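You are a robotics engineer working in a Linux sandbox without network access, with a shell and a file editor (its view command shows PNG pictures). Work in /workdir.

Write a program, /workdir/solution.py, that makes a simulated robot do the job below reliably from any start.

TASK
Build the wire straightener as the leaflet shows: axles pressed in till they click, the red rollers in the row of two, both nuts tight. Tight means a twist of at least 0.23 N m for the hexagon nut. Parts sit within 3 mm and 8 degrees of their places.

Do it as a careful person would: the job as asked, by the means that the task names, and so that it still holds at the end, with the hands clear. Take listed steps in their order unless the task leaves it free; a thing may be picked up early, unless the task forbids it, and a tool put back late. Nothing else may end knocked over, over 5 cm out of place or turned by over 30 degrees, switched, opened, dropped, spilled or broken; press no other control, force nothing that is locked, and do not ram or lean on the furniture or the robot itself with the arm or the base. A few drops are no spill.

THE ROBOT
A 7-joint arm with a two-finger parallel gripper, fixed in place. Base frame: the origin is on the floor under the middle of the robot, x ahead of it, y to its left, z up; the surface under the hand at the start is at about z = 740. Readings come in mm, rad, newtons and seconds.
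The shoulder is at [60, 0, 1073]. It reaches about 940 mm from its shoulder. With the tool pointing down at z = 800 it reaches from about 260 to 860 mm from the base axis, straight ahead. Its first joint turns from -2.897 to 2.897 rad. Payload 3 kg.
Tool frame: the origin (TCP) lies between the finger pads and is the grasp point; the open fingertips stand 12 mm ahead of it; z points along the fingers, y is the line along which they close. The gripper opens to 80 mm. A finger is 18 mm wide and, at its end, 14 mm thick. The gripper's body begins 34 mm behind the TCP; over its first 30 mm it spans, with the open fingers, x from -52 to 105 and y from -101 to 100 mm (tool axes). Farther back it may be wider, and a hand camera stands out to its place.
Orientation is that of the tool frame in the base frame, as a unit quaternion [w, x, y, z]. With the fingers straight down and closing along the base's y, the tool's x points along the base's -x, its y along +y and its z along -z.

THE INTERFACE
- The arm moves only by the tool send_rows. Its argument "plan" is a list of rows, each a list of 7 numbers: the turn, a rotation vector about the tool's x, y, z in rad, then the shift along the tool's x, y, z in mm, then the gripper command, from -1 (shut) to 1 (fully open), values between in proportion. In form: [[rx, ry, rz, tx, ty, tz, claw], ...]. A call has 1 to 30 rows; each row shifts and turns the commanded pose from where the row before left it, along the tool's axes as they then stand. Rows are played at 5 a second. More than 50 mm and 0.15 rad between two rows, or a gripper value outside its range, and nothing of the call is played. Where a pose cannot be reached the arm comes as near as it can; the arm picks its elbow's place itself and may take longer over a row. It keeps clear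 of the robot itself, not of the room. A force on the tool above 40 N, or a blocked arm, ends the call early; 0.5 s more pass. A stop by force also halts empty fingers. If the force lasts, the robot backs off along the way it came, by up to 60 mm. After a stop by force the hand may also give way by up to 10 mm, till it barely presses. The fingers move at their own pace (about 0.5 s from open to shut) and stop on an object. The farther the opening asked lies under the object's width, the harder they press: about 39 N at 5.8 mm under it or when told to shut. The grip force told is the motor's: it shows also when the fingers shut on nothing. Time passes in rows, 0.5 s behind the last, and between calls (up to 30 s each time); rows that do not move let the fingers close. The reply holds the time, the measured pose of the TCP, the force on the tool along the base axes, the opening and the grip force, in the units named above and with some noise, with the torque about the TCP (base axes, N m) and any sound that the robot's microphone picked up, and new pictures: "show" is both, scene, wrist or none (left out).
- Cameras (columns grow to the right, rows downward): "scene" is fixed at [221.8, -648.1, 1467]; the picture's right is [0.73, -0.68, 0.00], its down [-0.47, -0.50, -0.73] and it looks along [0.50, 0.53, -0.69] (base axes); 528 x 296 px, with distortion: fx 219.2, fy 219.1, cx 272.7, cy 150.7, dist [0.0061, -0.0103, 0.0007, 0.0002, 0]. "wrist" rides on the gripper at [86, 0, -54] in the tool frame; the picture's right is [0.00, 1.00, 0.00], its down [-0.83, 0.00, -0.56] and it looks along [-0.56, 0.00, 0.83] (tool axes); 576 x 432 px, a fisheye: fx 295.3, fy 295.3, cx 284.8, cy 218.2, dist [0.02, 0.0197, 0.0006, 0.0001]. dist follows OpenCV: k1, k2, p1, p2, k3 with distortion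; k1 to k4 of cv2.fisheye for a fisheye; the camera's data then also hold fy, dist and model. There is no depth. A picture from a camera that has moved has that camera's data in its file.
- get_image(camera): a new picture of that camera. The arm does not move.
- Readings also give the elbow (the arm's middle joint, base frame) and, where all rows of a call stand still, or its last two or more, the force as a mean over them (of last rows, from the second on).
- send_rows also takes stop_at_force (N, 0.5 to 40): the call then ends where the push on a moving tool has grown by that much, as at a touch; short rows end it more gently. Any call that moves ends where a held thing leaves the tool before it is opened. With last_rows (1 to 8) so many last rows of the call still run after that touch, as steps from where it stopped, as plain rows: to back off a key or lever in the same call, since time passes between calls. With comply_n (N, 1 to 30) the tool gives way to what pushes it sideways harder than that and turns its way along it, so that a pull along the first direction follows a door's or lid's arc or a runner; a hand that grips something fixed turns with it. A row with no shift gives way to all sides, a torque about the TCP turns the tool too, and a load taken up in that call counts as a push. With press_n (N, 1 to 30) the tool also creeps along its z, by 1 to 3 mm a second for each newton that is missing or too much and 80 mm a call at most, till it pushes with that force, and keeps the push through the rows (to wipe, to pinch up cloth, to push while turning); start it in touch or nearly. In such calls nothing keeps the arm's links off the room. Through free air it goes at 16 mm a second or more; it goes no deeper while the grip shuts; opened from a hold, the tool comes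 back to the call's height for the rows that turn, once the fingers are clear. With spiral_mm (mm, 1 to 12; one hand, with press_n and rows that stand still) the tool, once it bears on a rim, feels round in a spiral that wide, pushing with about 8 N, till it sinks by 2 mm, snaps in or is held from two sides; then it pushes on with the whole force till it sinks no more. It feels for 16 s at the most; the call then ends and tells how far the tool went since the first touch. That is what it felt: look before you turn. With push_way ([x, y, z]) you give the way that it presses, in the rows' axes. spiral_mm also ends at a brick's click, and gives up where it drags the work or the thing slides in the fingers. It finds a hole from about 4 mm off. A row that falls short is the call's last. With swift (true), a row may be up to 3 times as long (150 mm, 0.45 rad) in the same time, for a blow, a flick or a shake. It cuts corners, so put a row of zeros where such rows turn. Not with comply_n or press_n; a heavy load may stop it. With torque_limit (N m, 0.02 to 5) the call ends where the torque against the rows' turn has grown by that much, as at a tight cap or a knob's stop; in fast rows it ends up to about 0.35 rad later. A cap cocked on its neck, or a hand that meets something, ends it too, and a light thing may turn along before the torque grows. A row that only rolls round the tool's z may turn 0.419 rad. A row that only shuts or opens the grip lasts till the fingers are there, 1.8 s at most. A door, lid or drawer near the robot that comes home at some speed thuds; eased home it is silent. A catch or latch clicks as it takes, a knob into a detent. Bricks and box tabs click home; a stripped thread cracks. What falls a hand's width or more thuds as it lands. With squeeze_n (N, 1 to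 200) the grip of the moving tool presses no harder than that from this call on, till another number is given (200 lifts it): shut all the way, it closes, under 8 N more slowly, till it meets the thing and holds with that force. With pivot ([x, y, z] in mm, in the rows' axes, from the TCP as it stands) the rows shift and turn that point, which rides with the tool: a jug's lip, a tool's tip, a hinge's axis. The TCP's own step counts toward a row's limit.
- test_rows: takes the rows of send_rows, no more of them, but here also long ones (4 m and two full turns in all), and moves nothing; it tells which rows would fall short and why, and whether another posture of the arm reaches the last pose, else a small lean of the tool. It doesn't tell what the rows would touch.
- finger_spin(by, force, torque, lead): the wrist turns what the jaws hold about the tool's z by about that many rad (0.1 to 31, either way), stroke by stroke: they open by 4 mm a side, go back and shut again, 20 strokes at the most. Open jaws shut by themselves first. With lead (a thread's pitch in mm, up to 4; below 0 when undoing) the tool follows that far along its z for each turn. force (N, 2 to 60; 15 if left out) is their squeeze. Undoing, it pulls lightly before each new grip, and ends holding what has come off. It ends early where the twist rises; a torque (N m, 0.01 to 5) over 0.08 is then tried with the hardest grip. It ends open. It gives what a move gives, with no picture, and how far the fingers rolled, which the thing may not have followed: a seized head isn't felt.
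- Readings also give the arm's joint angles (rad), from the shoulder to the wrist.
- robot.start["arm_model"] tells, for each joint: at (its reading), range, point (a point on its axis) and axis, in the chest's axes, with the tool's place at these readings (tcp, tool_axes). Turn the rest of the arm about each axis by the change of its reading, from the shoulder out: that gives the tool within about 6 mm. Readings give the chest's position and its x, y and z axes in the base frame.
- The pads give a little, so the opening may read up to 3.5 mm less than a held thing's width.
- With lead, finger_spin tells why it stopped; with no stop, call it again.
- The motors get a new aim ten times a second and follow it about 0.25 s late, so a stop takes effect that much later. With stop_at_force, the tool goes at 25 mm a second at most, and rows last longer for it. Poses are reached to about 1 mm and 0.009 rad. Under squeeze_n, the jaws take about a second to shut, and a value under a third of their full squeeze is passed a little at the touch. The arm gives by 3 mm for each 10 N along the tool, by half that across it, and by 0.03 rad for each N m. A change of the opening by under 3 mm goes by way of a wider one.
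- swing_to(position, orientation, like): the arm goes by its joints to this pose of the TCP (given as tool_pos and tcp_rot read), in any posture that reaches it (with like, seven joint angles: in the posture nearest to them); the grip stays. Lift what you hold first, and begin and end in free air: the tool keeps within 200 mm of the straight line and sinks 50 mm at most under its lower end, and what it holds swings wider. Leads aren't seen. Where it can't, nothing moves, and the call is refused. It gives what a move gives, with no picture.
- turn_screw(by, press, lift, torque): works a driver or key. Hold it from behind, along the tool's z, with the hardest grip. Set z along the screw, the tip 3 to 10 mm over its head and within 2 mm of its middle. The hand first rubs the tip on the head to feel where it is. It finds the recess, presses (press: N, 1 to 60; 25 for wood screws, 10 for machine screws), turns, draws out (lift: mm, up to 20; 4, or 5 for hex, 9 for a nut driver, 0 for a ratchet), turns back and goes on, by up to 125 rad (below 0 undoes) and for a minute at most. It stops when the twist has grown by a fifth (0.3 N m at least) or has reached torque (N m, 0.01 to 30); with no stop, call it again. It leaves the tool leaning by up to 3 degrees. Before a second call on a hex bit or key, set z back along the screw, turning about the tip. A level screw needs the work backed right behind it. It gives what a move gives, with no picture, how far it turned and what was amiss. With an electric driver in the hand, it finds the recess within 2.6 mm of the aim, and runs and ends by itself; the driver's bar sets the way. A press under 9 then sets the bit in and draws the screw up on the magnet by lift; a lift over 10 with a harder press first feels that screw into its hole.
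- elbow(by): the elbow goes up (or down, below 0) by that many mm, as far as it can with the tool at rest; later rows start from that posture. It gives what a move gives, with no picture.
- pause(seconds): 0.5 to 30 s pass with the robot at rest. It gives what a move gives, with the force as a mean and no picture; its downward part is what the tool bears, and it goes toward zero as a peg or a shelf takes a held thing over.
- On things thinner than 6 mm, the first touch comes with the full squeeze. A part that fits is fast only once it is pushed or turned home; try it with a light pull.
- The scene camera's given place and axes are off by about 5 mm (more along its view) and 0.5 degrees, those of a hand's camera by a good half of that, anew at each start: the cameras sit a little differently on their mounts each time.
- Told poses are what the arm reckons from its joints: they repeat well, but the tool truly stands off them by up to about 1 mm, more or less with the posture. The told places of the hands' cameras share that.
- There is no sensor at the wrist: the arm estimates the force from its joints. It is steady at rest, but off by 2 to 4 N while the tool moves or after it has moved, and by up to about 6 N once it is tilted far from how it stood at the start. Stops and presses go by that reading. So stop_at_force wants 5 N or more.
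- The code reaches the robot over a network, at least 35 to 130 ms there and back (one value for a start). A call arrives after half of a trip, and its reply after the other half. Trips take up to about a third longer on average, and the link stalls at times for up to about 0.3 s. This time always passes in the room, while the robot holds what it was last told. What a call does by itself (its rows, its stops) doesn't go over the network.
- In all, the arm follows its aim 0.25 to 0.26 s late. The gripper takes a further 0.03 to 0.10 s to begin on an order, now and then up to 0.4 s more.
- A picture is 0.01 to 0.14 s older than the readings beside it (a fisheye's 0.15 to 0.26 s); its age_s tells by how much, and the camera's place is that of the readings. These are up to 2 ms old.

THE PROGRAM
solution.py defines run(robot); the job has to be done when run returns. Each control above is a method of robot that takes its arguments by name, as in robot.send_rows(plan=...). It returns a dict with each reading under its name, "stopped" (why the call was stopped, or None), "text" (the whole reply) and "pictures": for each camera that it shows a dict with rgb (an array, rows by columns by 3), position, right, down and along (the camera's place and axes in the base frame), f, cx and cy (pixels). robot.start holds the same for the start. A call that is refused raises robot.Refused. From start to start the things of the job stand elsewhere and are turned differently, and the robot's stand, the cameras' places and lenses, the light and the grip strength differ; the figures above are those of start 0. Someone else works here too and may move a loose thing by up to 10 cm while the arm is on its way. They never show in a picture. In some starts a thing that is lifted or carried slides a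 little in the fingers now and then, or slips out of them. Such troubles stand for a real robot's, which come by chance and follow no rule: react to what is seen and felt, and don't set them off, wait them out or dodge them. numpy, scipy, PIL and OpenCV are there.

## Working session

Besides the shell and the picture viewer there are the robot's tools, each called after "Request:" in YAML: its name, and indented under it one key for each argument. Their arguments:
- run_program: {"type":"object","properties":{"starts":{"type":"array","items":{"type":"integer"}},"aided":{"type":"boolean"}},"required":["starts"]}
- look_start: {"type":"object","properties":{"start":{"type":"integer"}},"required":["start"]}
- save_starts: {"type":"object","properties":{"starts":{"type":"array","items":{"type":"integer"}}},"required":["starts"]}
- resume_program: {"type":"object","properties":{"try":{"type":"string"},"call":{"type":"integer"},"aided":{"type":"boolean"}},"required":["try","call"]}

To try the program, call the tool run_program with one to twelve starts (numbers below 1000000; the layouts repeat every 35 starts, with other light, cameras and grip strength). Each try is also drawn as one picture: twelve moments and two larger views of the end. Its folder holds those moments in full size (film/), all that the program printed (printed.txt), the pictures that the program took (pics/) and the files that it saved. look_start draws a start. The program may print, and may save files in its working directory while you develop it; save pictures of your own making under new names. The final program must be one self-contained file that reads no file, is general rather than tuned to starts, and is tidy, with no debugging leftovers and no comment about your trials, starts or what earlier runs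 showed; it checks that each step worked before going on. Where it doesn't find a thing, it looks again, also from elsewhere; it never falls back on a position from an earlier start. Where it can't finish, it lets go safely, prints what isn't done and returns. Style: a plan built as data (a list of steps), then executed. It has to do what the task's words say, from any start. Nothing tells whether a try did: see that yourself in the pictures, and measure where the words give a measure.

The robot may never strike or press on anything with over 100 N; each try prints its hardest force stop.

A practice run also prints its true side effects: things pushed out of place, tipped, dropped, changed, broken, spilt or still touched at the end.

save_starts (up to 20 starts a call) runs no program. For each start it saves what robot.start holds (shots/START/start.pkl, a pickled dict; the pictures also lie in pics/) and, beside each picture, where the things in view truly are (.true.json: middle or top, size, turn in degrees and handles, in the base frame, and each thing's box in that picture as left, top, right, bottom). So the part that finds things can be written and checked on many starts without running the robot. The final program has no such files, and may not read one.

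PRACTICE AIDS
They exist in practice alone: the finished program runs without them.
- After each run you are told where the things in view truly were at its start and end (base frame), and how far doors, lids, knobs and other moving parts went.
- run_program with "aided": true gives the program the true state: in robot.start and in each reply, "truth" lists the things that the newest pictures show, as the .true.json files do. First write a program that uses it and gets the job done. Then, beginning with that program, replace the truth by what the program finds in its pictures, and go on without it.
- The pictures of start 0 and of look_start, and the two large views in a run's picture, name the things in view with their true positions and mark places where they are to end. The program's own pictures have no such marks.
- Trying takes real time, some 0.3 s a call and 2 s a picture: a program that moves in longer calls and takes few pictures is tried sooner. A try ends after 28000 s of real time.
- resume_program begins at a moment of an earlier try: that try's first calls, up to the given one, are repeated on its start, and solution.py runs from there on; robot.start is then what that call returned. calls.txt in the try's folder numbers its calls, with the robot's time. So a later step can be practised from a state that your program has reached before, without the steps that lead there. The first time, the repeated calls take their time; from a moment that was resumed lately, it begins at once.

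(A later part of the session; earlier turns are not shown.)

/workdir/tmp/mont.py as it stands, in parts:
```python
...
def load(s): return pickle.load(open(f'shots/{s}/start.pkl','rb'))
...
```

```bash
mkdir -p /workdir/src; cd /workdir; cat > src/10_core.py <<'E'
"""Builds the wire straightener in the leaflet's order. Lengths are in mm, angles in rad."""
from collections import namedtuple
from dataclasses import dataclass, field

import cv2
import numpy as np
from scipy import ndimage
from scipy.optimize import least_squares
from scipy.spatial.transform import Rotation

UP = np.array([0.0, 0.0, 1.0])
TABLE = 740.0
BED_TOP = TABLE + 18
BED_SIZE = np.array([296.0, 120.0])
HOLES = np.array([[-80, 29], [0, 29], [80, 29], [-40, -29], [40, -29]], float)
STUDS = np.array([[-128, 0], [128, 0]], float)


def wrap(angle, period=2 * np.pi):
    return (angle + period / 2) % period - period / 2


def heading(angle):
    return np.array([np.cos(angle), np.sin(angle), 0.0])


def azimuth(p):
    return float(np.arctan2(p[1], p[0]))


def at_height(p, z):
    return np.array([p[0], p[1], z], float)


def turn_z(angle):
    c, s = np.cos(angle), np.sin(angle)
    return np.array([[c, -s, 0], [s, c, 0], [0, 0, 1]])


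class Frame(namedtuple("Frame", "x y yaw")):
    """A place and a turn on the table."""

    def world(self, local, z):
        local = np.asarray(local, float)
        c, s = np.cos(self.yaw), np.sin(self.yaw)
        u, v = local[..., 0], local[..., 1]
        return np.stack([self.x + c * u - s * v, self.y + s * u + c * v, z + 0 * u], -1)

    def local(self, points):
        return ((np.asarray(points, float) - [self.x, self.y, 0]) @ turn_z(self.yaw))[..., :2]


class Pose(namedtuple("Pose", "p yaw lean", defaults=[0.0])):
    """The tool, fingers down, camera behind the heading yaw; a lean above 0 raises the camera."""

    @property
    def R(self):
        c, s = np.cos(self.lean), np.sin(self.lean)
        return turn_z(self.yaw) @ np.array([[-c, 0, -s], [0, 1, 0], [s, 0, -c]])

    def shifted(self, by):
        return self._replace(p=self.p + by)

    def at(self, z):
        return self._replace(p=at_height(self.p, z))


class View:
    """One picture of the hand camera, with the correction of the camera's mount applied."""

    def __init__(self, picture, tool_p, tool_R, mount):
        self.rgb = np.asarray(picture["rgb"])[..., :3].astype(np.float32)
        self.focal = np.array([picture["f"], picture["fy"]], float)
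        self.centre = np.array([picture["cx"], picture["cy"]], float)
        self.dist = np.array(picture["dist"], float)
        self.told_p = np.array(picture["position"], float)
        axes = np.array([picture["right"], picture["down"], picture["along"]], float).T
        self.told_R = Rotation.from_matrix(axes).as_matrix()
        self.tool_p, self.tool_R = tool_p, tool_R
        self.remount(mount)

    def remount(self, mount):
        self.p = self.told_p + self.told_R @ mount[:3]
        self.R = self.told_R @ Rotation.from_rotvec(mount[3:]).as_matrix()

    def _stretch(self, theta):
        return np.polyval([*self.dist[::-1], 1.0], theta * theta)

    def project(self, points):
        c = (np.asarray(points, float) - self.p) @ self.R
        r = np.hypot(c[..., 0], c[..., 1]) + 1e-9
        theta = np.arctan2(r, c[..., 2])
        return c[..., :2] * (theta * self._stretch(theta) / r)[..., None] * self.focal + self.centre

    def rays(self, pixels):
        xy = (np.asarray(pixels, float) - self.centre) / self.focal
        r = np.hypot(xy[..., 0], xy[..., 1]) + 1e-9
        theta = r
        for _ in range(6):
            theta = r / self._stretch(theta)
        side = xy * (np.sin(theta) / r)[..., None]
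        return np.concatenate([side, np.cos(theta)[..., None]], -1) @ self.R.T

    def on_plane(self, pixels, z):
        rays = self.rays(pixels)
        return self.p + rays * ((z - self.p[2]) / np.minimum(rays[..., 2], -1e-3))[..., None]

    def sample(self, image, points):
        uv = self.project(points).astype(np.float32)
        flat = uv.reshape(-1, 2)
        rows = np.resize(flat, (-(-len(flat) // 1024), 1024, 2))
        out = cv2.remap(image, rows[..., 0], rows[..., 1], cv2.INTER_LINEAR)
        return out.reshape(-1, *image.shape[2:])[:len(flat)].reshape(uv.shape[:-1] + image.shape[2:])


class Arm:
    """Moves the tool along arcs round the base and keeps track of the commanded pose."""

    def __init__(self, robot):
        self.robot = robot
        self.reply = robot.start
        self.mount = np.zeros(6)
        self.claw = 1.0
        self.yaw = 0.0
        self._read(robot.start)
        self.aim_p, self.aim_R = self.p, self.R

    def _read(self, reply):
        self.reply = reply
        w, x, y, z = reply["tcp_rot"]
        self.p = np.array(reply["tool_pos"], float)
        self.R = Rotation.from_quat([x, y, z, w]).as_matrix()
        self.yaw += wrap(azimuth(self.R[:, 1]) - np.pi / 2 - self.yaw)
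        self.opening = reply["opening"]

    @property
    def pose(self):
        return Pose(self.p, self.yaw, float(np.arctan2(self.R[2, 0], -self.R[2, 2])))

    def view(self, reply):
        return View(reply["pictures"]["wrist"], self.p, self.R, self.mount)

    def _rows(self, poses, step, turn):
        """Rows through the poses, and the pose that each row commands."""
        def polar(pose):
            az = azimuth(pose.p)
            return np.array([np.hypot(*pose.p[:2]), az, pose.p[2], pose.yaw, pose.lean])

        rows, aims = [], []
        p, R, last = self.aim_p, self.aim_R, self.pose._replace(p=self.aim_p)
        for pose in poses:
            a, b = polar(last), polar(pose)
            d = b - a
            length = np.linalg.norm([d[0], d[1] * max(a[0], b[0]), d[2]])
            count = max(1, int(np.ceil(max(length / step, np.hypot(d[3], d[4]) / turn))))
            for k in range(1, count + 1):
                r, az, z, yaw, lean = a + d * k / count
                aim = Pose(heading(az) * r + UP * z, yaw, lean)
                spin = Rotation.from_matrix(R.T @ aim.R).as_rotvec()
                rows.append([*spin, *(R.T @ (aim.p - p)), self.claw])
                aims.append(aim)
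                p, R = aim.p, aim.R
            last = pose
        return np.array(rows).tolist(), aims

    def move(self, *poses, step=45.0, turn=0.13, rest=0, **options):
        """Goes through the poses; True if no stop came in between."""
        rows, aims = self._rows(poses, step, turn)
        rows += [[0.0] * 6 + [self.claw]] * rest
        aims += aims[-1:] * rest
        show = options.pop("show", None)
        for first in range(0, len(rows), 30):
            chunk, aim = rows[first:first + 30], aims[first:first + 30][-1]
            if show and first + 30 >= len(rows):
                options["show"] = show
            reply = self.robot.send_rows(plan=chunk, **options)
            if reply["stopped"]:
                self.yaw = min(aims[first:first + 30], key=lambda a: self._gap(a, reply)).yaw
                self.adopt(reply)
                return False
            self.yaw = aim.yaw
            self._read(reply)
            if np.linalg.norm(self.p - aim.p) > 3:
                self.adopt(reply)
            else:
                self.aim_p, self.aim_R = aim.p + 0.25 * (self.p - aim.p), aim.R
        return True

    @staticmethod
    def _gap(aim, reply):
        w, x, y, z = reply["tcp_rot"]
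        R = Rotation.from_quat([x, y, z, w]).as_matrix()
        return np.linalg.norm(aim.p - reply["tool_pos"]) + 100 * np.linalg.norm(aim.R - R)

    def adopt(self, reply):
        """Takes the measured pose for the commanded one."""
        self._read(reply)
        self.aim_p, self.aim_R = self.p, self.R

    def look(self, *poses):
        if not self.move(*poses, rest=1, show="wrist"):
            return self.view(self.robot.get_image(camera="wrist"))
        return self.view(self.reply)
E
cat > dev/e8.py <<'E'

def coarse_bed(view):
    centre = view.p
    xs = np.arange(-700, 700, 2.0)
    pts = np.stack([*np.meshgrid(xs + centre[0], xs + centre[1]), np.full((len(xs),) * 2, BED_TOP)], -1)
    rgb = cv2.GaussianBlur(view.rgb, (0, 0), 1) + 5
    blue = (view.sample(np.log(rgb[..., 2] / rgb[..., 0]), pts) > 0.25).astype(np.uint8)
    blue = cv2.morphologyEx(blue, cv2.MORPH_OPEN, np.ones((7, 7), np.uint8))
    for c in cv2.findContours(blue, cv2.RETR_EXTERNAL, cv2.CHAIN_APPROX_SIMPLE)[0]:
        (u, v), (w, h), a = cv2.minAreaRect(c)
        if w < h: w, h, a = h, w, a + 90
        if 130 < w < 170 and 50 < h < 80 and cv2.contourArea(c) > .7 * w * h:
            return Frame(centre[0] + xs[0] + 2 * u, centre[1] + xs[0] + 2 * v, np.radians(a))

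def eye(az, r, z, lean, twist=0):
    pose = Pose(heading(az) * r + UP * z, az + twist, lean)
    return pose.shifted(-pose.R @ [86, 0, -54])

def run(robot):
    arm = Arm(robot)
    bed = coarse_bed(arm.view(robot.start))
    az0 = azimuth(arm.p)
    for az in sorted(np.radians([0, 45, -45]), key=lambda a: abs(a - az0)):
        if bed: break
        bed = coarse_bed(arm.look(eye(az, 470, 1130, .5)))
        print('extra look')
    print(bed)
    az = azimuth(bed)
    c = np.array([bed.x, bed.y, 950])
    arm.move(Pose(at_height(c, 1040), az))
    for pose in (Pose(c, az + 1.5), Pose(c, az), Pose(c, az - 1.5), Pose(c + heading(az) * 70, az, .55), Pose(c - heading(az) * 90 - UP * 20, az, -.2)):
        arm.look(pose); print(arm.p - pose.p)
    for d in (0, -.45, -.9):
        pose = eye(az + d, 440, 1130, .5); arm.look(pose); print(arm.p - pose.p)
    for d in (-.75, -.38, 0, .38, .75):
        pose = eye(az + d, 640, 1130, .35); arm.look(pose); print(arm.p - pose.p)
    for d in (.9, .45):
        pose = eye(az + d, 440, 1130, .5); arm.look(pose); print(arm.p - pose.p)
    print(arm.reply['text'])
E
cat src/10_core.py dev/e8.py > solution.py; python3 - <<'E'
import pickle
exec(open('/workdir/solution.py').read())
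for s in range(35):
    class Rb: start=pickle.load(open(f'/workdir/shots/{s}/start.pkl','rb'))
    a=Arm(Rb); b=coarse_bed(a.view(Rb.start)); print(s,b and np.round([b.x,b.y,np.degrees(b.yaw)]),end='; ')
E
```

```text
0 [516.  -4.  90.]; 1 [408. 479. 129.]; 2 None; 3 [513.  -4.  90.]; 4 [408. 382. 137.]; 5 [598. -74.  90.]; 6 [486. 265. 135.]; 7 [509. 427. 135.]; 8 [503. 298. 129.]; 9 [525. 321. 136.]; 10 [377. 450. 134.]; 11 [484. 301. 133.]; 12 [514. -54.  65.]; 13 [446. 352. 135.]; 14 [434. 377. 136.]; 15 [354. 388. 134.]; 16 [396. 463. 138.]; 17 [456. 306. 134.]; 18 [553. -82.  87.]; 19 [544.  -1.  91.]; 20 [370. 392. 134.]; 21 None; 22 [ 540. -179.   90.]; 23 [478. 392. 138.]; 24 [537. 364. 146.]; 25 [403. 411. 140.]; 26 [445. 330. 139.]; 27 [ 512. -149.   93.]; 28 [347. 460. 131.]; 29 [405. 391. 135.]; 30 [512. 350. 135.]; 31 [428. 422. 133.]; 32 [351. 451. 136.]; 33 [467. 307. 140.]; 34 [412. 396. 132.]; 
```

Request:
run_program:
  starts: [1,2,3,4,5,6]

```text
start 1: the program ran to its end; ended at 38 s after 16 calls; force stops 0; side effects: none; picture: runs/012_start1/film.png
truly, at the start (base frame, mm): straightener bed middle [405.0, 480.0, 800.0], turned -51.0 degrees; bronze liner middle [293.0, 753.0, 778.0], turned 137.0 degrees; silver grooved roller middle [592.0, 351.0, 776.0], turned -95.0 degrees; bronze liner middle [110.0, 560.0, 778.0], turned -10.0 degrees; silver grooved roller middle [552.0, 251.0, 776.0], turned -132.0 degrees; bronze liner middle [110.0, 676.0, 778.0], turned -10.0 degrees; silver grooved roller middle [632.0, 191.0, 776.0], turned 50.0 degrees; bronze liner middle [199.0, 522.0, 778.0], turned -139.0 degrees; red grooved roller middle [732.0, 109.0, 776.0], turned 27.0 degrees; bronze liner middle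 [175.0, 463.0, 778.0], turned -37.0 degrees; red grooved roller middle [718.0, 231.0, 776.0], turned -173.0 degrees; black spacer tube middle [90.0, 752.0, 778.0], turned -27.0 degrees; black spacer tube middle [193.0, 608.0, 778.0], turned -66.0 degrees; top plate middle [309.0, 337.0, 754.0], turned -39.0 degrees; roller axle middle [173.0, 794.0, 794.0], turned -45.0 degrees; roller axle middle [202.0, 764.0, 794.0], turned -45.0 degrees
truly, at the end (base frame, mm): straightener bed middle [405.0, 480.0, 800.0], turned -51.0 degrees; bronze liner middle [293.0, 753.0, 778.0], turned 137.0 degrees; silver grooved roller middle [592.0, 351.0, 776.0], turned -95.0 degrees; bronze liner middle [110.0, 560.0, 778.0], turned -10.0 degrees; silver grooved roller middle [552.0, 251.0, 776.0], turned -132.0 degrees; bronze liner middle [110.0, 676.0, 778.0], turned -10.0 degrees; silver grooved roller middle [632.0, 191.0, 776.0], turned 50.0 degrees; bronze liner middle [199.0, 522.0, 778.0], turned -139.0 degrees; red grooved roller middle [732.0, 109.0, 776.0], turned 27.0 degrees; bronze liner middle [175.0, 463.0, 778.0], turned -37.0 degrees; red grooved roller middle [718.0, 231.0, 776.0], turned -173.0 degrees; black spacer tube middle [90.0, 752.0, 778.0], turned -27.0 degrees; black spacer tube middle [193.0, 608.0, 778.0], turned -66.0 degrees; top plate middle [309.0, 337.0, 754.0], turned -39.0 degrees; roller axle middle [173.0, 794.0, 794.0], turned -45.0 degrees; roller axle middle [202.0, 764.0, 794.0], turned -45.0 degrees
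Frame(x=np.float64(407.70509033203126), y=np.float64(478.8254638671875), yaw=np.float64(2.2577482770735577))
[-0.00509033  0.07453613 -0.2       ]
[0.29490967 0.27453613 0.3       ]
[ 0.39490967  0.37453613 -0.4       ]
[0.71408003 0.37744145 0.1       ]
[-0.35830937  0.09937215 -0.2       ]
[-0.69554597  0.13774333  0.42005466]
[-0.33663374 -0.09657071  0.02005466]
[-0.6909418  -0.58826239  0.02005466]
[-0.59459764  0.50297486 -0.38466207]
[ 0.16709316 -0.38348048  0.11533793]
[ 0.42034582  0.50103064 -0.08466207]
[ 0.12867857  0.87143344 -0.18466207]
[32.84848727 -0.46954301 -1.18466207]
[ 0.29847128 -0.8372067   0.72005466]
[ 0.6408344  -0.50881706 -0.07994534]
time_s: 37.7
tool_pos: [124.3, 473.2, 1041.3]
tcp_rot: [-0.196, -0.592, 0.767, -0.151]
wrist_force: [0.9, 0.7, 1.0]
moment: [0.11, 0.08, 0.0]
opening: 80.0
finger_force: 0.1
joint angles: [1.189, 0.133, 0.237, 1.941, 0.026, 1.571, 0.108]
elbow: [86.9, 119.0, 1376.1]
joints allow a turn about the tool's z of: [1.92, -3.665]
chest position: [-0.2, 0.0, 1073.0]
chest axes: [[1.0, -0.0001, 0.0], [0.0001, 1.0, 0.0], [0.0, 0.0, 1.0]]

start 2: the program ran to its end; ended at 40 s after 17 calls; force stops 0; side effects: none; picture: runs/012_start2/film.png
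truly, at the start (base frame, mm): straightener bed middle [322.0, -407.0, 800.0], turned -135.0 degrees; bronze liner middle [441.0, -10.0, 778.0], turned 55.0 degrees; silver grooved roller middle [223.0, -600.0, 776.0], turned -122.0 degrees; bronze liner middle [489.0, -192.0, 778.0], turned -77.0 degrees; silver grooved roller middle [80.0, -532.0, 776.0], turned 83.0 degrees; bronze liner middle [624.0, -67.0, 778.0], turned 167.0 degrees; silver grooved roller middle [172.0, -712.0, 776.0], turned 108.0 degrees; bronze liner middle [438.0, -251.0, 778.0], turned 59.0 degrees; red grooved roller middle [23.0, -597.0, 776.0], turned -56.0 degrees; bronze liner middle [374.0, -126.0, 778.0], turned 153.0 degrees; red grooved roller middle [108.0, -782.0, 776.0], turned -169.0 degrees; black spacer tube middle [538.0, -66.0, 778.0], turned -109.0 degrees; black spacer tube middle [417.0, -58.0, 778.0], turned -172.0 degrees; top plate middle [243.0, -272.0, 754.0], turned -131.0 degrees; roller axle middle [648.0, -179.0, 794.0], turned -145.0 degrees; roller axle middle [613.0, -203.0, 794.0], turned -145.0 degrees
truly, at the end (base frame, mm): straightener bed middle [322.0, -407.0, 800.0], turned -135.0 degrees; bronze liner middle [441.0, -10.0, 778.0], turned 55.0 degrees; silver grooved roller middle [223.0, -600.0, 776.0], turned -122.0 degrees; bronze liner middle [489.0, -192.0, 778.0], turned -77.0 degrees; silver grooved roller middle [80.0, -532.0, 776.0], turned 83.0 degrees; bronze liner middle [624.0, -67.0, 778.0], turned 167.0 degrees; silver grooved roller middle [172.0, -712.0, 776.0], turned 108.0 degrees; bronze liner middle [438.0, -251.0, 778.0], turned 59.0 degrees; red grooved roller middle [23.0, -597.0, 776.0], turned -56.0 degrees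; bronze liner middle [374.0, -126.0, 778.0], turned 153.0 degrees; red grooved roller middle [108.0, -782.0, 776.0], turned -169.0 degrees; black spacer tube middle [538.0, -66.0, 778.0], turned -109.0 degrees; black spacer tube middle [417.0, -58.0, 778.0], turned -172.0 degrees; top plate middle [243.0, -272.0, 754.0], turned -131.0 degrees; roller axle middle [648.0, -179.0, 794.0], turned -145.0 degrees; roller axle middle [613.0, -203.0, 794.0], turned -145.0 degrees
extra look
Frame(x=np.float64(314.70006103515624), y=np.float64(-408.29999999999995), yaw=np.float64(0.7853981633974483))
[-1.00061035e-01 -5.68434189e-14 -4.00000000e-01]
[-0.10006104 -0.4        -0.4       ]
[-0.50006104 -0.1         0.        ]
[-0.0329546  -0.25723846  0.4       ]
[-0.25776931  0.51644944 -0.1       ]
[ 0.02423699 -0.23085361 -0.07994534]
[-0.85560089 -0.63373987  0.02005466]
[-0.33414647 -0.34140542  0.72005466]
[-3.34092475 10.21217152 -1.58466207]
[0.78337443 0.86563966 1.01533793]
[0.78555914 1.82520577 0.31533793]
[-0.24725442  1.52771636 -0.08466207]
[-1.43024386  0.75541177  0.31533793]
[-0.93416065 -0.07626102  0.62005466]
[-0.68802863 -0.43505164 -0.07994534]
time_s: 39.5
tool_pos: [437.1, -219.6, 1041.3]
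tcp_rot: [-0.239, 0.221, 0.944, 0.056]
wrist_force: [1.9, 2.0, 0.7]
moment: [-0.1, 0.23, -0.03]
opening: 80.1
finger_force: 0.1
joint angles: [-0.36, 0.005, -0.155, 2.096, -0.024, 1.536, -0.047]
elbow: [134.0, -41.1, 1389.1]
joints allow a turn about the tool's z of: [2.094, -3.491]
chest position: [-0.0, -0.0, 1072.9]
chest axes: [[1.0, -0.0001, 0.0], [0.0001, 1.0, 0.0], [0.0, 0.0, 1.0]]

start 3: the program ran to its end; ended at 38 s after 16 calls; force stops 0; side effects: none; picture: runs/012_start3/film.png
truly, at the start (base frame, mm): straightener bed middle [515.0, -10.0, 800.0], turned -90.0 degrees; bronze liner middle [605.0, -71.0, 778.0], turned -178.0 degrees; silver grooved roller middle [595.0, -232.0, 776.0], turned -55.0 degrees; bronze liner middle [494.0, 187.0, 778.0], turned -147.0 degrees; silver grooved roller middle [511.0, -203.0, 776.0], turned 101.0 degrees; bronze liner middle [432.0, 187.0, 778.0], turned -176.0 degrees; silver grooved roller middle [564.0, -398.0, 776.0], turned -121.0 degrees; bronze liner middle [482.0, 410.0, 778.0], turned -147.0 degrees; red grooved roller middle [558.0, -482.0, 776.0], turned 24.0 degrees; bronze liner middle [686.0, 362.0, 778.0], turned 86.0 degrees; red grooved roller middle [477.0, -292.0, 776.0], turned -70.0 degrees; black spacer tube middle [331.0, 310.0, 778.0], turned -114.0 degrees; black spacer tube middle [415.0, 252.0, 778.0], turned -173.0 degrees; top plate middle [357.0, -1.0, 754.0], turned -88.0 degrees; roller axle middle [593.0, 367.0, 794.0], turned -93.0 degrees; roller axle middle [591.0, 325.0, 794.0], turned -93.0 degrees
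truly, at the end (base frame, mm): straightener bed middle [515.0, -10.0, 800.0], turned -90.0 degrees; bronze liner middle [605.0, -71.0, 778.0], turned -178.0 degrees; silver grooved roller middle [595.0, -232.0, 776.0], turned -55.0 degrees; bronze liner middle [494.0, 187.0, 778.0], turned -147.0 degrees; silver grooved roller middle [511.0, -203.0, 776.0], turned 101.0 degrees; bronze liner middle [432.0, 187.0, 778.0], turned -176.0 degrees; silver grooved roller middle [564.0, -398.0, 776.0], turned -121.0 degrees; bronze liner middle [482.0, 410.0, 778.0], turned -147.0 degrees; red grooved roller middle [558.0, -482.0, 776.0], turned 24.0 degrees; bronze liner middle [686.0, 362.0, 778.0], turned 86.0 degrees; red grooved roller middle [477.0, -292.0, 776.0], turned -70.0 degrees; black spacer tube middle [331.0, 310.0, 778.0], turned -114.0 degrees; black spacer tube middle [415.0, 252.0, 778.0], turned -173.0 degrees; top plate middle [357.0, -1.0, 754.0], turned -88.0 degrees; roller axle middle [593.0, 367.0, 794.0], turned -93.0 degrees; roller axle middle [591.0, 325.0, 794.0], turned -93.0 degrees
Frame(x=np.float64(512.6), y=np.float64(-3.6999999999999886), yaw=np.float64(1.5707963267948966))
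[-0.3  0.3 -0.3]
[-0.1 -0.2 -0.1]
[-0.1 -0.3  0.9]
[-0.69817654 -0.1947459  -0.1       ]
[-0.20234445 -0.64961242 -0.3       ]
[-0.47036785 -0.26623028  0.52005466]
[-0.29515109 -0.47179076  0.42005466]
[-1.0537239  -0.30973022  0.22005466]
[ 0.4257309   0.29056457 -0.28466207]
[ 0.12424005 -0.01329718  0.21533793]
[-0.05127794 -0.23107739 -0.48466207]
[-0.23609426 -0.27204449 -0.38466207]
[ 0.01538266  0.12718393 -0.08466207]
[-0.88991774  0.0029832  -1.17994534]
[-0.46928716 -0.06426383 -0.37994534]
time_s: 38.0
tool_pos: [441.9, 209.7, 1041.0]
tcp_rot: [-0.243, -0.214, 0.945, -0.054]
wrist_force: [-0.5, -2.0, -0.7]
moment: [0.26, 0.09, -0.1]
opening: 80.0
finger_force: 0.2
joint angles: [0.712, 0.009, -0.222, 2.094, 0.024, 1.541, 0.037]
elbow: [135.1, 41.0, 1388.0]
joints allow a turn about the tool's z of: [1.92, -3.665]
chest position: [-0.1, -0.2, 1072.9]
chest axes: [[1.0, -0.0001, 0.0], [0.0001, 1.0, 0.0], [0.0, 0.0, 1.0]]

start 4: the program ran to its end; ended at 40 s after 16 calls; force stops 0; side effects: none; picture: runs/012_start4/film.png
truly, at the start (base frame, mm): straightener bed middle [406.0, 386.0, 800.0], turned -43.0 degrees; bronze liner middle [137.0, 835.0, 778.0], turned 87.0 degrees; silver grooved roller middle [559.0, 237.0, 776.0], turned 144.0 degrees; bronze liner middle [380.0, 573.0, 778.0], turned 119.0 degrees; silver grooved roller middle [810.0, 157.0, 776.0], turned 89.0 degrees; bronze liner middle [108.0, 729.0, 778.0], turned -36.0 degrees; silver grooved roller middle [748.0, 86.0, 776.0], turned -82.0 degrees; bronze liner middle [282.0, 782.0, 778.0], turned 160.0 degrees; red grooved roller middle [716.0, 329.0, 776.0], turned 63.0 degrees; bronze liner middle [85.0, 408.0, 778.0], turned 175.0 degrees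; red grooved roller middle [597.0, 124.0, 776.0], turned 128.0 degrees; black spacer tube middle [160.0, 456.0, 778.0], turned 78.0 degrees; black spacer tube middle [165.0, 524.0, 778.0], turned -73.0 degrees; top plate middle [268.0, 295.0, 754.0], turned -58.0 degrees; roller axle middle [181.0, 710.0, 794.0], turned -45.0 degrees; roller axle middle [211.0, 680.0, 794.0], turned -45.0 degrees
truly, at the end (base frame, mm): straightener bed middle [406.0, 386.0, 800.0], turned -43.0 degrees; bronze liner middle [137.0, 835.0, 778.0], turned 87.0 degrees; silver grooved roller middle [559.0, 237.0, 776.0], turned 144.0 degrees; bronze liner middle [380.0, 573.0, 778.0], turned 119.0 degrees; silver grooved roller middle [810.0, 157.0, 776.0], turned 89.0 degrees; bronze liner middle [108.0, 729.0, 778.0], turned -36.0 degrees; silver grooved roller middle [748.0, 86.0, 776.0], turned -82.0 degrees; bronze liner middle [282.0, 782.0, 778.0], turned 160.0 degrees; red grooved roller middle [716.0, 329.0, 776.0], turned 63.0 degrees; bronze liner middle [85.0, 408.0, 778.0], turned 175.0 degrees; red grooved roller middle [597.0, 124.0, 776.0], turned 128.0 degrees; black spacer tube middle [160.0, 456.0, 778.0], turned 78.0 degrees; black spacer tube middle [165.0, 524.0, 778.0], turned -73.0 degrees; top plate middle [268.0, 295.0, 754.0], turned -58.0 degrees; roller axle middle [181.0, 710.0, 794.0], turned -45.0 degrees; roller axle middle [211.0, 680.0, 794.0], turned -45.0 degrees
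Frame(x=np.float64(408.23173828125005), y=np.float64(382.4220947265625), yaw=np.float64(2.3975909990716726))
[ 0.56826172 -0.22209473  0.4       ]
[ 0.76826172 -0.32209473  0.6       ]
[0.26826172 0.17790527 0.5       ]
[ 0.48223148 -0.37831182 -0.2       ]
[-0.34969941 -0.59267274  0.7       ]
[-0.39797334  0.09148375  0.32005466]
[ 0.58540669 -1.17500978  0.22005466]
[0.21383047 0.22296711 0.72005466]
[ 0.13311539  0.45729108 -0.58466207]
[ 0.35989309 -0.26178348  0.21533793]
[-0.31663675  0.38621308 -0.08466207]
[ 0.32795552 -0.06760645 -0.78466207]
[ 0.86144817 -0.24511845 -0.68466207]
[0.38620579 0.46073256 0.02005466]
[-0.14125623  0.4003826  -0.27994534]
time_s: 39.8
tool_pos: [176.0, 457.2, 1041.1]
tcp_rot: [-0.205, -0.548, 0.799, -0.139]
wrist_force: [0.3, -0.9, 0.7]
moment: [-0.03, -0.04, 0.07]
opening: 80.2
finger_force: 0.1
joint angles: [1.382, 0.112, -0.084, 1.963, 0.058, 1.566, 0.079]
elbow: [89.1, 113.0, 1378.0]
joints allow a turn about the tool's z of: [1.92, -3.665]
chest position: [0.1, 0.1, 1073.2]
chest axes: [[1.0, 0.0, 0.0], [0.0, 1.0, 0.0], [0.0, 0.0, 1.0]]

start 5: the program ran to its end; ended at 38 s after 16 calls; force stops 0; side effects: none; picture: runs/012_start5/film.png
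truly, at the start (base frame, mm): straightener bed middle [602.0, -71.0, 800.0], turned -90.0 degrees; bronze liner middle [437.0, 134.0, 778.0], turned 164.0 degrees; silver grooved roller middle [519.0, -344.0, 776.0], turned -95.0 degrees; bronze liner middle [772.0, 279.0, 778.0], turned -78.0 degrees; silver grooved roller middle [615.0, -292.0, 776.0], turned -36.0 degrees; bronze liner middle [486.0, 265.0, 778.0], turned -36.0 degrees; silver grooved roller middle [699.0, -456.0, 776.0], turned 19.0 degrees; bronze liner middle [542.0, 337.0, 778.0], turned 107.0 degrees; red grooved roller middle [703.0, -321.0, 776.0], turned -163.0 degrees; bronze liner middle [657.0, 136.0, 778.0], turned -99.0 degrees; red grooved roller middle [602.0, -510.0, 776.0], turned 85.0 degrees; black spacer tube middle [500.0, -27.0, 778.0], turned 100.0 degrees; black spacer tube middle [707.0, 66.0, 778.0], turned -160.0 degrees; top plate middle [426.0, -52.0, 754.0], turned 92.0 degrees; roller axle middle [671.0, 369.0, 794.0], turned -82.0 degrees; roller axle middle [677.0, 327.0, 794.0], turned -82.0 degrees
truly, at the end (base frame, mm): straightener bed middle [602.0, -71.0, 800.0], turned -90.0 degrees; bronze liner middle [437.0, 134.0, 778.0], turned 164.0 degrees; silver grooved roller middle [519.0, -344.0, 776.0], turned -95.0 degrees; bronze liner middle [772.0, 279.0, 778.0], turned -78.0 degrees; silver grooved roller middle [615.0, -292.0, 776.0], turned -36.0 degrees; bronze liner middle [486.0, 265.0, 778.0], turned -36.0 degrees; silver grooved roller middle [699.0, -456.0, 776.0], turned 19.0 degrees; bronze liner middle [542.0, 337.0, 778.0], turned 107.0 degrees; red grooved roller middle [703.0, -321.0, 776.0], turned -163.0 degrees; bronze liner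 middle [657.0, 136.0, 778.0], turned -99.0 degrees; red grooved roller middle [602.0, -510.0, 776.0], turned 85.0 degrees; black spacer tube middle [500.0, -27.0, 778.0], turned 100.0 degrees; black spacer tube middle [707.0, 66.0, 778.0], turned -160.0 degrees; top plate middle [426.0, -52.0, 754.0], turned 92.0 degrees; roller axle middle [671.0, 369.0, 794.0], turned -82.0 degrees; roller axle middle [677.0, 327.0, 794.0], turned -82.0 degrees
Frame(x=np.float64(598.5), y=np.float64(-73.5), yaw=np.float64(1.5707963267948966))
[-0.3 -0.5 -0.5]
[-0.5 -0.4 -0.4]
[-0.3 -0.1 -0.2]
[-0.07804187 -0.66760889 -0.2       ]
[-0.37108903 -0.17021714 -0.4       ]
[ 0.4674772  -0.62407615  0.42005466]
[ 1.200438    0.19891203 -0.17994534]
[ 0.88525693 -0.6608295  -0.67994534]
[ 0.23731767 -0.8422732  -0.28466207]
[-0.25896239  0.03803803 -0.58466207]
[-0.43306723  0.20055212  0.21533793]
[-0.66095634 -0.04962696  0.41533793]
[-1.15999073 -0.49178449  0.41533793]
[-0.00625709 -0.54887224  0.72005466]
[ 0.18649781  0.17111339 -0.27994534]
time_s: 38.2
tool_pos: [463.7, 157.8, 1041.1]
tcp_rot: [-0.245, -0.158, 0.956, -0.041]
wrist_force: [0.1, -0.6, -1.6]
moment: [0.08, 0.01, 0.03]
opening: 80.0
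finger_force: 0.0
joint angles: [0.309, 0.002, 0.056, 2.101, 0.017, 1.539, 0.031]
elbow: [137.8, 29.9, 1388.9]
joints allow a turn about the tool's z of: [1.92, -3.665]
chest position: [-0.1, 0.1, 1072.8]
chest axes: [[1.0, 0.0, 0.0], [0.0, 1.0, 0.0], [0.0, 0.0, 1.0]]

start 6: the program ran to its end; ended at 38 s after 16 calls; force stops 0; side effects: none; picture: runs/012_start6/film.png
truly, at the start (base frame, mm): straightener bed middle [489.0, 269.0, 800.0], turned 135.0 degrees; bronze liner middle [233.0, 356.0, 778.0], turned 44.0 degrees; silver grooved roller middle [744.0, 88.0, 776.0], turned 65.0 degrees; bronze liner middle [272.0, 692.0, 778.0], turned 127.0 degrees; silver grooved roller middle [913.0, 17.0, 776.0], turned -28.0 degrees; bronze liner middle [206.0, 418.0, 778.0], turned 38.0 degrees; silver grooved roller middle [643.0, 265.0, 776.0], turned 136.0 degrees; bronze liner middle [582.0, 335.0, 778.0], turned 179.0 degrees; red grooved roller middle [828.0, 207.0, 776.0], turned 87.0 degrees; bronze liner middle [479.0, 459.0, 778.0], turned 165.0 degrees; red grooved roller middle [912.0, 152.0, 776.0], turned -127.0 degrees; black spacer tube middle [218.0, 516.0, 778.0], turned 152.0 degrees; black spacer tube middle [554.0, 381.0, 778.0], turned 39.0 degrees; top plate middle [356.0, 218.0, 754.0], turned -41.0 degrees; roller axle middle [281.0, 585.0, 794.0], turned -40.0 degrees; roller axle middle [314.0, 558.0, 794.0], turned -40.0 degrees
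truly, at the end (base frame, mm): straightener bed middle [489.0, 269.0, 800.0], turned 135.0 degrees; bronze liner middle [233.0, 356.0, 778.0], turned 44.0 degrees; silver grooved roller middle [744.0, 88.0, 776.0], turned 65.0 degrees; bronze liner middle [272.0, 692.0, 778.0], turned 127.0 degrees; silver grooved roller middle [913.0, 17.0, 776.0], turned -28.0 degrees; bronze liner middle [206.0, 418.0, 778.0], turned 38.0 degrees; silver grooved roller middle [643.0, 265.0, 776.0], turned 136.0 degrees; bronze liner middle [582.0, 335.0, 778.0], turned 179.0 degrees; red grooved roller middle [828.0, 207.0, 776.0], turned 87.0 degrees; bronze liner middle [479.0, 459.0, 778.0], turned 165.0 degrees; red grooved roller middle [912.0, 152.0, 776.0], turned -127.0 degrees; black spacer tube middle [218.0, 516.0, 778.0], turned 152.0 degrees; top plate middle [356.0, 218.0, 754.0], turned -41.0 degrees; roller axle middle [281.0, 585.0, 794.0], turned -40.0 degrees; roller axle middle [314.0, 558.0, 794.0], turned -40.0 degrees; roller axle middle [346.0, 531.0, 794.0], turned -40.0 degrees
Frame(x=np.float64(486.11871337890625), y=np.float64(265.3691650390625), yaw=np.float64(2.3488952982766556))
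[0.28128662 0.13083496 0.5       ]
[0.08128662 0.23083496 0.3       ]
[ 0.28128662 -0.16916504  0.3       ]
[ 0.13994406 -0.50960964  0.3       ]
[ 0.07729849 -0.24573627 -0.4       ]
[-0.52348951  0.01663493  0.42005466]
[ 0.52105038 -0.5150042   0.32005466]
[ 0.02413291 -0.20538509 -0.47994534]
[ 0.01702558  0.25849924 -0.78466207]
[ 0.45426962 -0.75071735  0.31533793]
[ 0.39449533  0.30809052 -0.08466207]
[ 0.17774365  0.57444436 -0.48466207]
[0.44888146 1.12673149 0.11533793]
[0.13505773 0.66666885 0.32005466]
[-0.10759226 -0.44481847  0.22005466]
time_s: 38.2
tool_pos: [284.8, 397.7, 1041.6]
tcp_rot: [-0.219, -0.442, 0.862, -0.112]
wrist_force: [-1.8, -0.2, 0.1]
moment: [0.01, -0.14, 0.22]
opening: 80.0
finger_force: 0.1
joint angles: [0.887, 0.066, 0.154, 2.019, 0.037, 1.552, 0.086]
elbow: [115.0, 87.0, 1382.9]
joints allow a turn about the tool's z of: [1.92, -3.665]
chest position: [0.0, 0.1, 1073.0]
chest axes: [[1.0, -0.0001, 0.0], [0.0001, 1.0, 0.0], [0.0, 0.0, 1.0]]
```

```bash
cd /workdir; ls runs; cat runs/012*/printed.txt; ls runs/012*/pics
```

```text
002_start1
004_start0
005_start0
006_start0
007_start0
008_start0
009_start3
010_start0
011_start0
012_start1
012_start2
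012_start3
012_start4
012_start5
012_start6
Frame(x=np.float64(407.70509033203126), y=np.float64(478.8254638671875), yaw=np.float64(2.2577482770735577))
[-0.00509033  0.07453613 -0.2       ]
[0.29490967 0.27453613 0.3       ]
[ 0.39490967  0.37453613 -0.4       ]
[0.71408003 0.37744145 0.1       ]
[-0.35830937  0.09937215 -0.2       ]
[-0.69554597  0.13774333  0.42005466]
[-0.33663374 -0.09657071  0.02005466]
[-0.6909418  -0.58826239  0.02005466]
[-0.59459764  0.50297486 -0.38466207]
[ 0.16709316 -0.38348048  0.11533793]
[ 0.42034582  0.50103064 -0.08466207]
[ 0.12867857  0.87143344 -0.18466207]
[32.84848727 -0.46954301 -1.18466207]
[ 0.29847128 -0.8372067   0.72005466]
[ 0.6408344  -0.50881706 -0.07994534]
time_s: 37.7
tool_pos: [124.3, 473.2, 1041.3]
tcp_rot: [-0.196, -0.592, 0.767, -0.151]
wrist_force: [0.9, 0.7, 1.0]
moment: [0.11, 0.08, 0.0]
opening: 80.0
finger_force: 0.1
joint angles: [1.189, 0.133, 0.237, 1.941, 0.026, 1.571, 0.108]
elbow: [86.9, 119.0, 1376.1]
joints allow a turn about the tool's z of: [1.92, -3.665]
chest position: [-0.2, 0.0, 1073.0]
chest axes: [[1.0, -0.0001, 0.0], [0.0001, 1.0, 0.0], [0.0, 0.0, 1.0]]
extra look
Frame(x=np.float64(314.70006103515624), y=np.float64(-408.29999999999995), yaw=np.float64(0.7853981633974483))
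[-1.00061035e-01 -5.68434189e-14 -4.00000000e-01]
[-0.10006104 -0.4        -0.4       ]
[-0.50006104 -0.1         0.        ]
[-0.0329546  -0.25723846  0.4       ]
[-0.25776931  0.51644944 -0.1       ]
[ 0.02423699 -0.23085361 -0.07994534]
[-0.85560089 -0.63373987  0.02005466]
[-0.33414647 -0.34140542  0.72005466]
[-3.34092475 10.21217152 -1.58466207]
[0.78337443 0.86563966 1.01533793]
[0.78555914 1.82520577 0.31533793]
[-0.24725442  1.52771636 -0.08466207]
[-1.43024386  0.75541177  0.31533793]
[-0.93416065 -0.07626102  0.62005466]
[-0.68802863 -0.43505164 -0.07994534]
time_s: 39.5
tool_pos: [437.1, -219.6, 1041.3]
tcp_rot: [-0.239, 0.221, 0.944, 0.056]
wrist_force: [1.9, 2.0, 0.7]
moment: [-0.1, 0.23, -0.03]
opening: 80.1
finger_force: 0.1
joint angles: [-0.36, 0.005, -0.155, 2.096, -0.024, 1.536, -0.047]
elbow: [134.0, -41.1, 1389.1]
joints allow a turn about the tool's z of: [2.094, -3.491]
chest position: [-0.0, -0.0, 1072.9]
chest axes: [[1.0, -0.0001, 0.0], [0.0001, 1.0, 0.0], [0.0, 0.0, 1.0]]
Frame(x=np.float64(512.6), y=np.float64(-3.6999999999999886), yaw=np.float64(1.5707963267948966))
[-0.3  0.3 -0.3]
[-0.1 -0.2 -0.1]
[-0.1 -0.3  0.9]
[-0.69817654 -0.1947459  -0.1       ]
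[-0.20234445 -0.64961242 -0.3       ]
[-0.47036785 -0.26623028  0.52005466]
[-0.29515109 -0.47179076  0.42005466]
[-1.0537239  -0.30973022  0.22005466]
[ 0.4257309   0.29056457 -0.28466207]
[ 0.12424005 -0.01329718  0.21533793]
[-0.05127794 -0.23107739 -0.48466207]
[-0.23609426 -0.27204449 -0.38466207]
[ 0.01538266  0.12718393 -0.08466207]
[-0.88991774  0.0029832  -1.17994534]
[-0.46928716 -0.06426383 -0.37994534]
time_s: 38.0
tool_pos: [441.9, 209.7, 1041.0]
tcp_rot: [-0.243, -0.214, 0.945, -0.054]
wrist_force: [-0.5, -2.0, -0.7]
moment: [0.26, 0.09, -0.1]
opening: 80.0
finger_force: 0.2
joint angles: [0.712, 0.009, -0.222, 2.094, 0.024, 1.541, 0.037]
elbow: [135.1, 41.0, 1388.0]
joints allow a turn about the tool's z of: [1.92, -3.665]
chest position: [-0.1, -0.2, 1072.9]
chest axes: [[1.0, -0.0001, 0.0], [0.0001, 1.0, 0.0], [0.0, 0.0, 1.0]]
Frame(x=np.float64(408.23173828125005), y=np.float64(382.4220947265625), yaw=np.float64(2.3975909990716726))
[ 0.56826172 -0.22209473  0.4       ]
[ 0.76826172 -0.32209473  0.6       ]
[0.26826172 0.17790527 0.5       ]
[ 0.48223148 -0.37831182 -0.2       ]
[-0.34969941 -0.59267274  0.7       ]
[-0.39797334  0.09148375  0.32005466]
[ 0.58540669 -1.17500978  0.22005466]
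[0.21383047 0.22296711 0.72005466]
[ 0.13311539  0.45729108 -0.58466207]
[ 0.35989309 -0.26178348  0.21533793]
[-0.31663675  0.38621308 -0.08466207]
[ 0.32795552 -0.06760645 -0.78466207]
[ 0.86144817 -0.24511845 -0.68466207]
[0.38620579 0.46073256 0.02005466]
[-0.14125623  0.4003826  -0.27994534]
time_s: 39.8
tool_pos: [176.0, 457.2, 1041.1]
tcp_rot: [-0.205, -0.548, 0.799, -0.139]
wrist_force: [0.3, -0.9, 0.7]
moment: [-0.03, -0.04, 0.07]
opening: 80.2
finger_force: 0.1
joint angles: [1.382, 0.112, -0.084, 1.963, 0.058, 1.566, 0.079]
elbow: [89.1, 113.0, 1378.0]
joints allow a turn about the tool's z of: [1.92, -3.665]
chest position: [0.1, 0.1, 1073.2]
chest axes: [[1.0, 0.0, 0.0], [0.0, 1.0, 0.0], [0.0, 0.0, 1.0]]
Frame(x=np.float64(598.5), y=np.float64(-73.5), yaw=np.float64(1.5707963267948966))
[-0.3 -0.5 -0.5]
[-0.5 -0.4 -0.4]
[-0.3 -0.1 -0.2]
[-0.07804187 -0.66760889 -0.2       ]
[-0.37108903 -0.17021714 -0.4       ]
[ 0.4674772  -0.62407615  0.42005466]
[ 1.200438    0.19891203 -0.17994534]
[ 0.88525693 -0.6608295  -0.67994534]
[ 0.23731767 -0.8422732  -0.28466207]
[-0.25896239  0.03803803 -0.58466207]
[-0.43306723  0.20055212  0.21533793]
[-0.66095634 -0.04962696  0.41533793]
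[-1.15999073 -0.49178449  0.41533793]
[-0.00625709 -0.54887224  0.72005466]
[ 0.18649781  0.17111339 -0.27994534]
time_s: 38.2
tool_pos: [463.7, 157.8, 1041.1]
tcp_rot: [-0.245, -0.158, 0.956, -0.041]
wrist_force: [0.1, -0.6, -1.6]
moment: [0.08, 0.01, 0.03]
opening: 80.0
finger_force: 0.0
joint angles: [0.309, 0.002, 0.056, 2.101, 0.017, 1.539, 0.031]
elbow: [137.8, 29.9, 1388.9]
joints allow a turn about the tool's z of: [1.92, -3.665]
chest position: [-0.1, 0.1, 1072.8]
chest axes: [[1.0, 0.0, 0.0], [0.0, 1.0, 0.0], [0.0, 0.0, 1.0]]
Frame(x=np.float64(486.11871337890625), y=np.float64(265.3691650390625), yaw=np.float64(2.3488952982766556))
[0.28128662 0.13083496 0.5       ]
[0.08128662 0.23083496 0.3       ]
[ 0.28128662 -0.16916504  0.3       ]
[ 0.13994406 -0.50960964  0.3       ]
[ 0.07729849 -0.24573627 -0.4       ]
[-0.52348951  0.01663493  0.42005466]
[ 0.52105038 -0.5150042   0.32005466]
[ 0.02413291 -0.20538509 -0.47994534]
[ 0.01702558  0.25849924 -0.78466207]
[ 0.45426962 -0.75071735  0.31533793]
[ 0.39449533  0.30809052 -0.08466207]
[ 0.17774365  0.57444436 -0.48466207]
[0.44888146 1.12673149 0.11533793]
[0.13505773 0.66666885 0.32005466]
[-0.10759226 -0.44481847  0.22005466]
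time_s: 38.2
tool_pos: [284.8, 397.7, 1041.6]
tcp_rot: [-0.219, -0.442, 0.862, -0.112]
wrist_force: [-1.8, -0.2, 0.1]
moment: [0.01, -0.14, 0.22]
opening: 80.0
finger_force: 0.1
joint angles: [0.887, 0.066, 0.154, 2.019, 0.037, 1.552, 0.086]
elbow: [115.0, 87.0, 1382.9]
joints allow a turn about the tool's z of: [1.92, -3.665]
chest position: [0.0, 0.1, 1073.0]
chest axes: [[1.0, -0.0001, 0.0], [0.0001, 1.0, 0.0], [0.0, 0.0, 1.0]]
runs/012_start1/pics:
000_scene.json
000_scene.png
000_wrist.json
000_wrist.png
002_wrist.json
002_wrist.png
004_wrist.json
004_wrist.png
005_wrist.json
005_wrist.png
007_wrist.json
007_wrist.png
008_wrist.json
008_wrist.png
010_wrist.json
010_wrist.png
011_wrist.json
011_wrist.png
012_wrist.json
012_wrist.png
014_wrist.json
014_wrist.png
015_wrist.json
015_wrist.png
016_wrist.json
016_wrist.png
018_wrist.json
018_wrist.png
019_wrist.json
019_wrist.png
020_wrist.json
020_wrist.png
022_wrist.json
022_wrist.png

runs/012_start2/pics:
000_scene.json
000_scene.png
000_wrist.json
000_wrist.png
001_wrist.json
001_wrist.png
003_wrist.json
003_wrist.png
005_wrist.json
005_wrist.png
006_wrist.json
006_wrist.png
008_wrist.json
008_wrist.png
009_wrist.json
009_wrist.png
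011_wrist.json
011_wrist.png
012_wrist.json
012_wrist.png
013_wrist.json
013_wrist.png
015_wrist.json
015_wrist.png
016_wrist.json
016_wrist.png
017_wrist.json
017_wrist.png
019_wrist.json
019_wrist.png
020_wrist.json
020_wrist.png
021_wrist.json
021_wrist.png
023_wrist.json
023_wrist.png

runs/012_start3/pics:
000_scene.json
000_scene.png
000_wrist.json
000_wrist.png
002_wrist.json
002_wrist.png
004_wrist.json
004_wrist.png
005_wrist.json
005_wrist.png
007_wrist.json
007_wrist.png
008_wrist.json
008_wrist.png
010_wrist.json
010_wrist.png
011_wrist.json
011_wrist.png
012_wrist.json
012_wrist.png
014_wrist.json
014_wrist.png
015_wrist.json
015_wrist.png
016_wrist.json
016_wrist.png
018_wrist.json
018_wrist.png
019_wrist.json
019_wrist.png
020_wrist.json
020_wrist.png
022_wrist.json
022_wrist.png

runs/012_start4/pics:
000_scene.json
000_scene.png
000_wrist.json
000_wrist.png
002_wrist.json
002_wrist.png
004_wrist.json
004_wrist.png
005_wrist.json
005_wrist.png
007_wrist.json
007_wrist.png
008_wrist.json
008_wrist.png
010_wrist.json
010_wrist.png
011_wrist.json
011_wrist.png
012_wrist.json
012_wrist.png
014_wrist.json
014_wrist.png
015_wrist.json
015_wrist.png
016_wrist.json
016_wrist.png
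018_wrist.json
018_wrist.png
019_wrist.json
019_wrist.png
020_wrist.json
020_wrist.png
022_wrist.json
022_wrist.png

runs/012_start5/pics:
000_scene.json
000_scene.png
000_wrist.json
000_wrist.png
002_wrist.json
002_wrist.png
003_wrist.json
003_wrist.png
005_wrist.json
005_wrist.png
006_wrist.json
006_wrist.png
008_wrist.json
008_wrist.png
009_wrist.json
009_wrist.png
010_wrist.json
010_wrist.png
012_wrist.json
012_wrist.png
013_wrist.json
013_wrist.png
014_wrist.json
014_wrist.png
016_wrist.json
016_wrist.png
017_wrist.json
017_wrist.png
018_wrist.json
018_wrist.png
020_wrist.json
020_wrist.png
021_wrist.json
021_wrist.png

runs/012_start6/pics:
000_scene.json
000_scene.png
000_wrist.json
000_wrist.png
002_wrist.json
002_wrist.png
003_wrist.json
003_wrist.png
005_wrist.json
005_wrist.png
006_wrist.json
006_wrist.png
008_wrist.json
008_wrist.png
009_wrist.json
009_wrist.png
010_wrist.json
010_wrist.png
012_wrist.json
012_wrist.png
013_wrist.json
013_wrist.png
014_wrist.json
014_wrist.png
016_wrist.json
016_wrist.png
017_wrist.json
017_wrist.png
018_wrist.json
018_wrist.png
020_wrist.json
020_wrist.png
021_wrist.json
021_wrist.png
```

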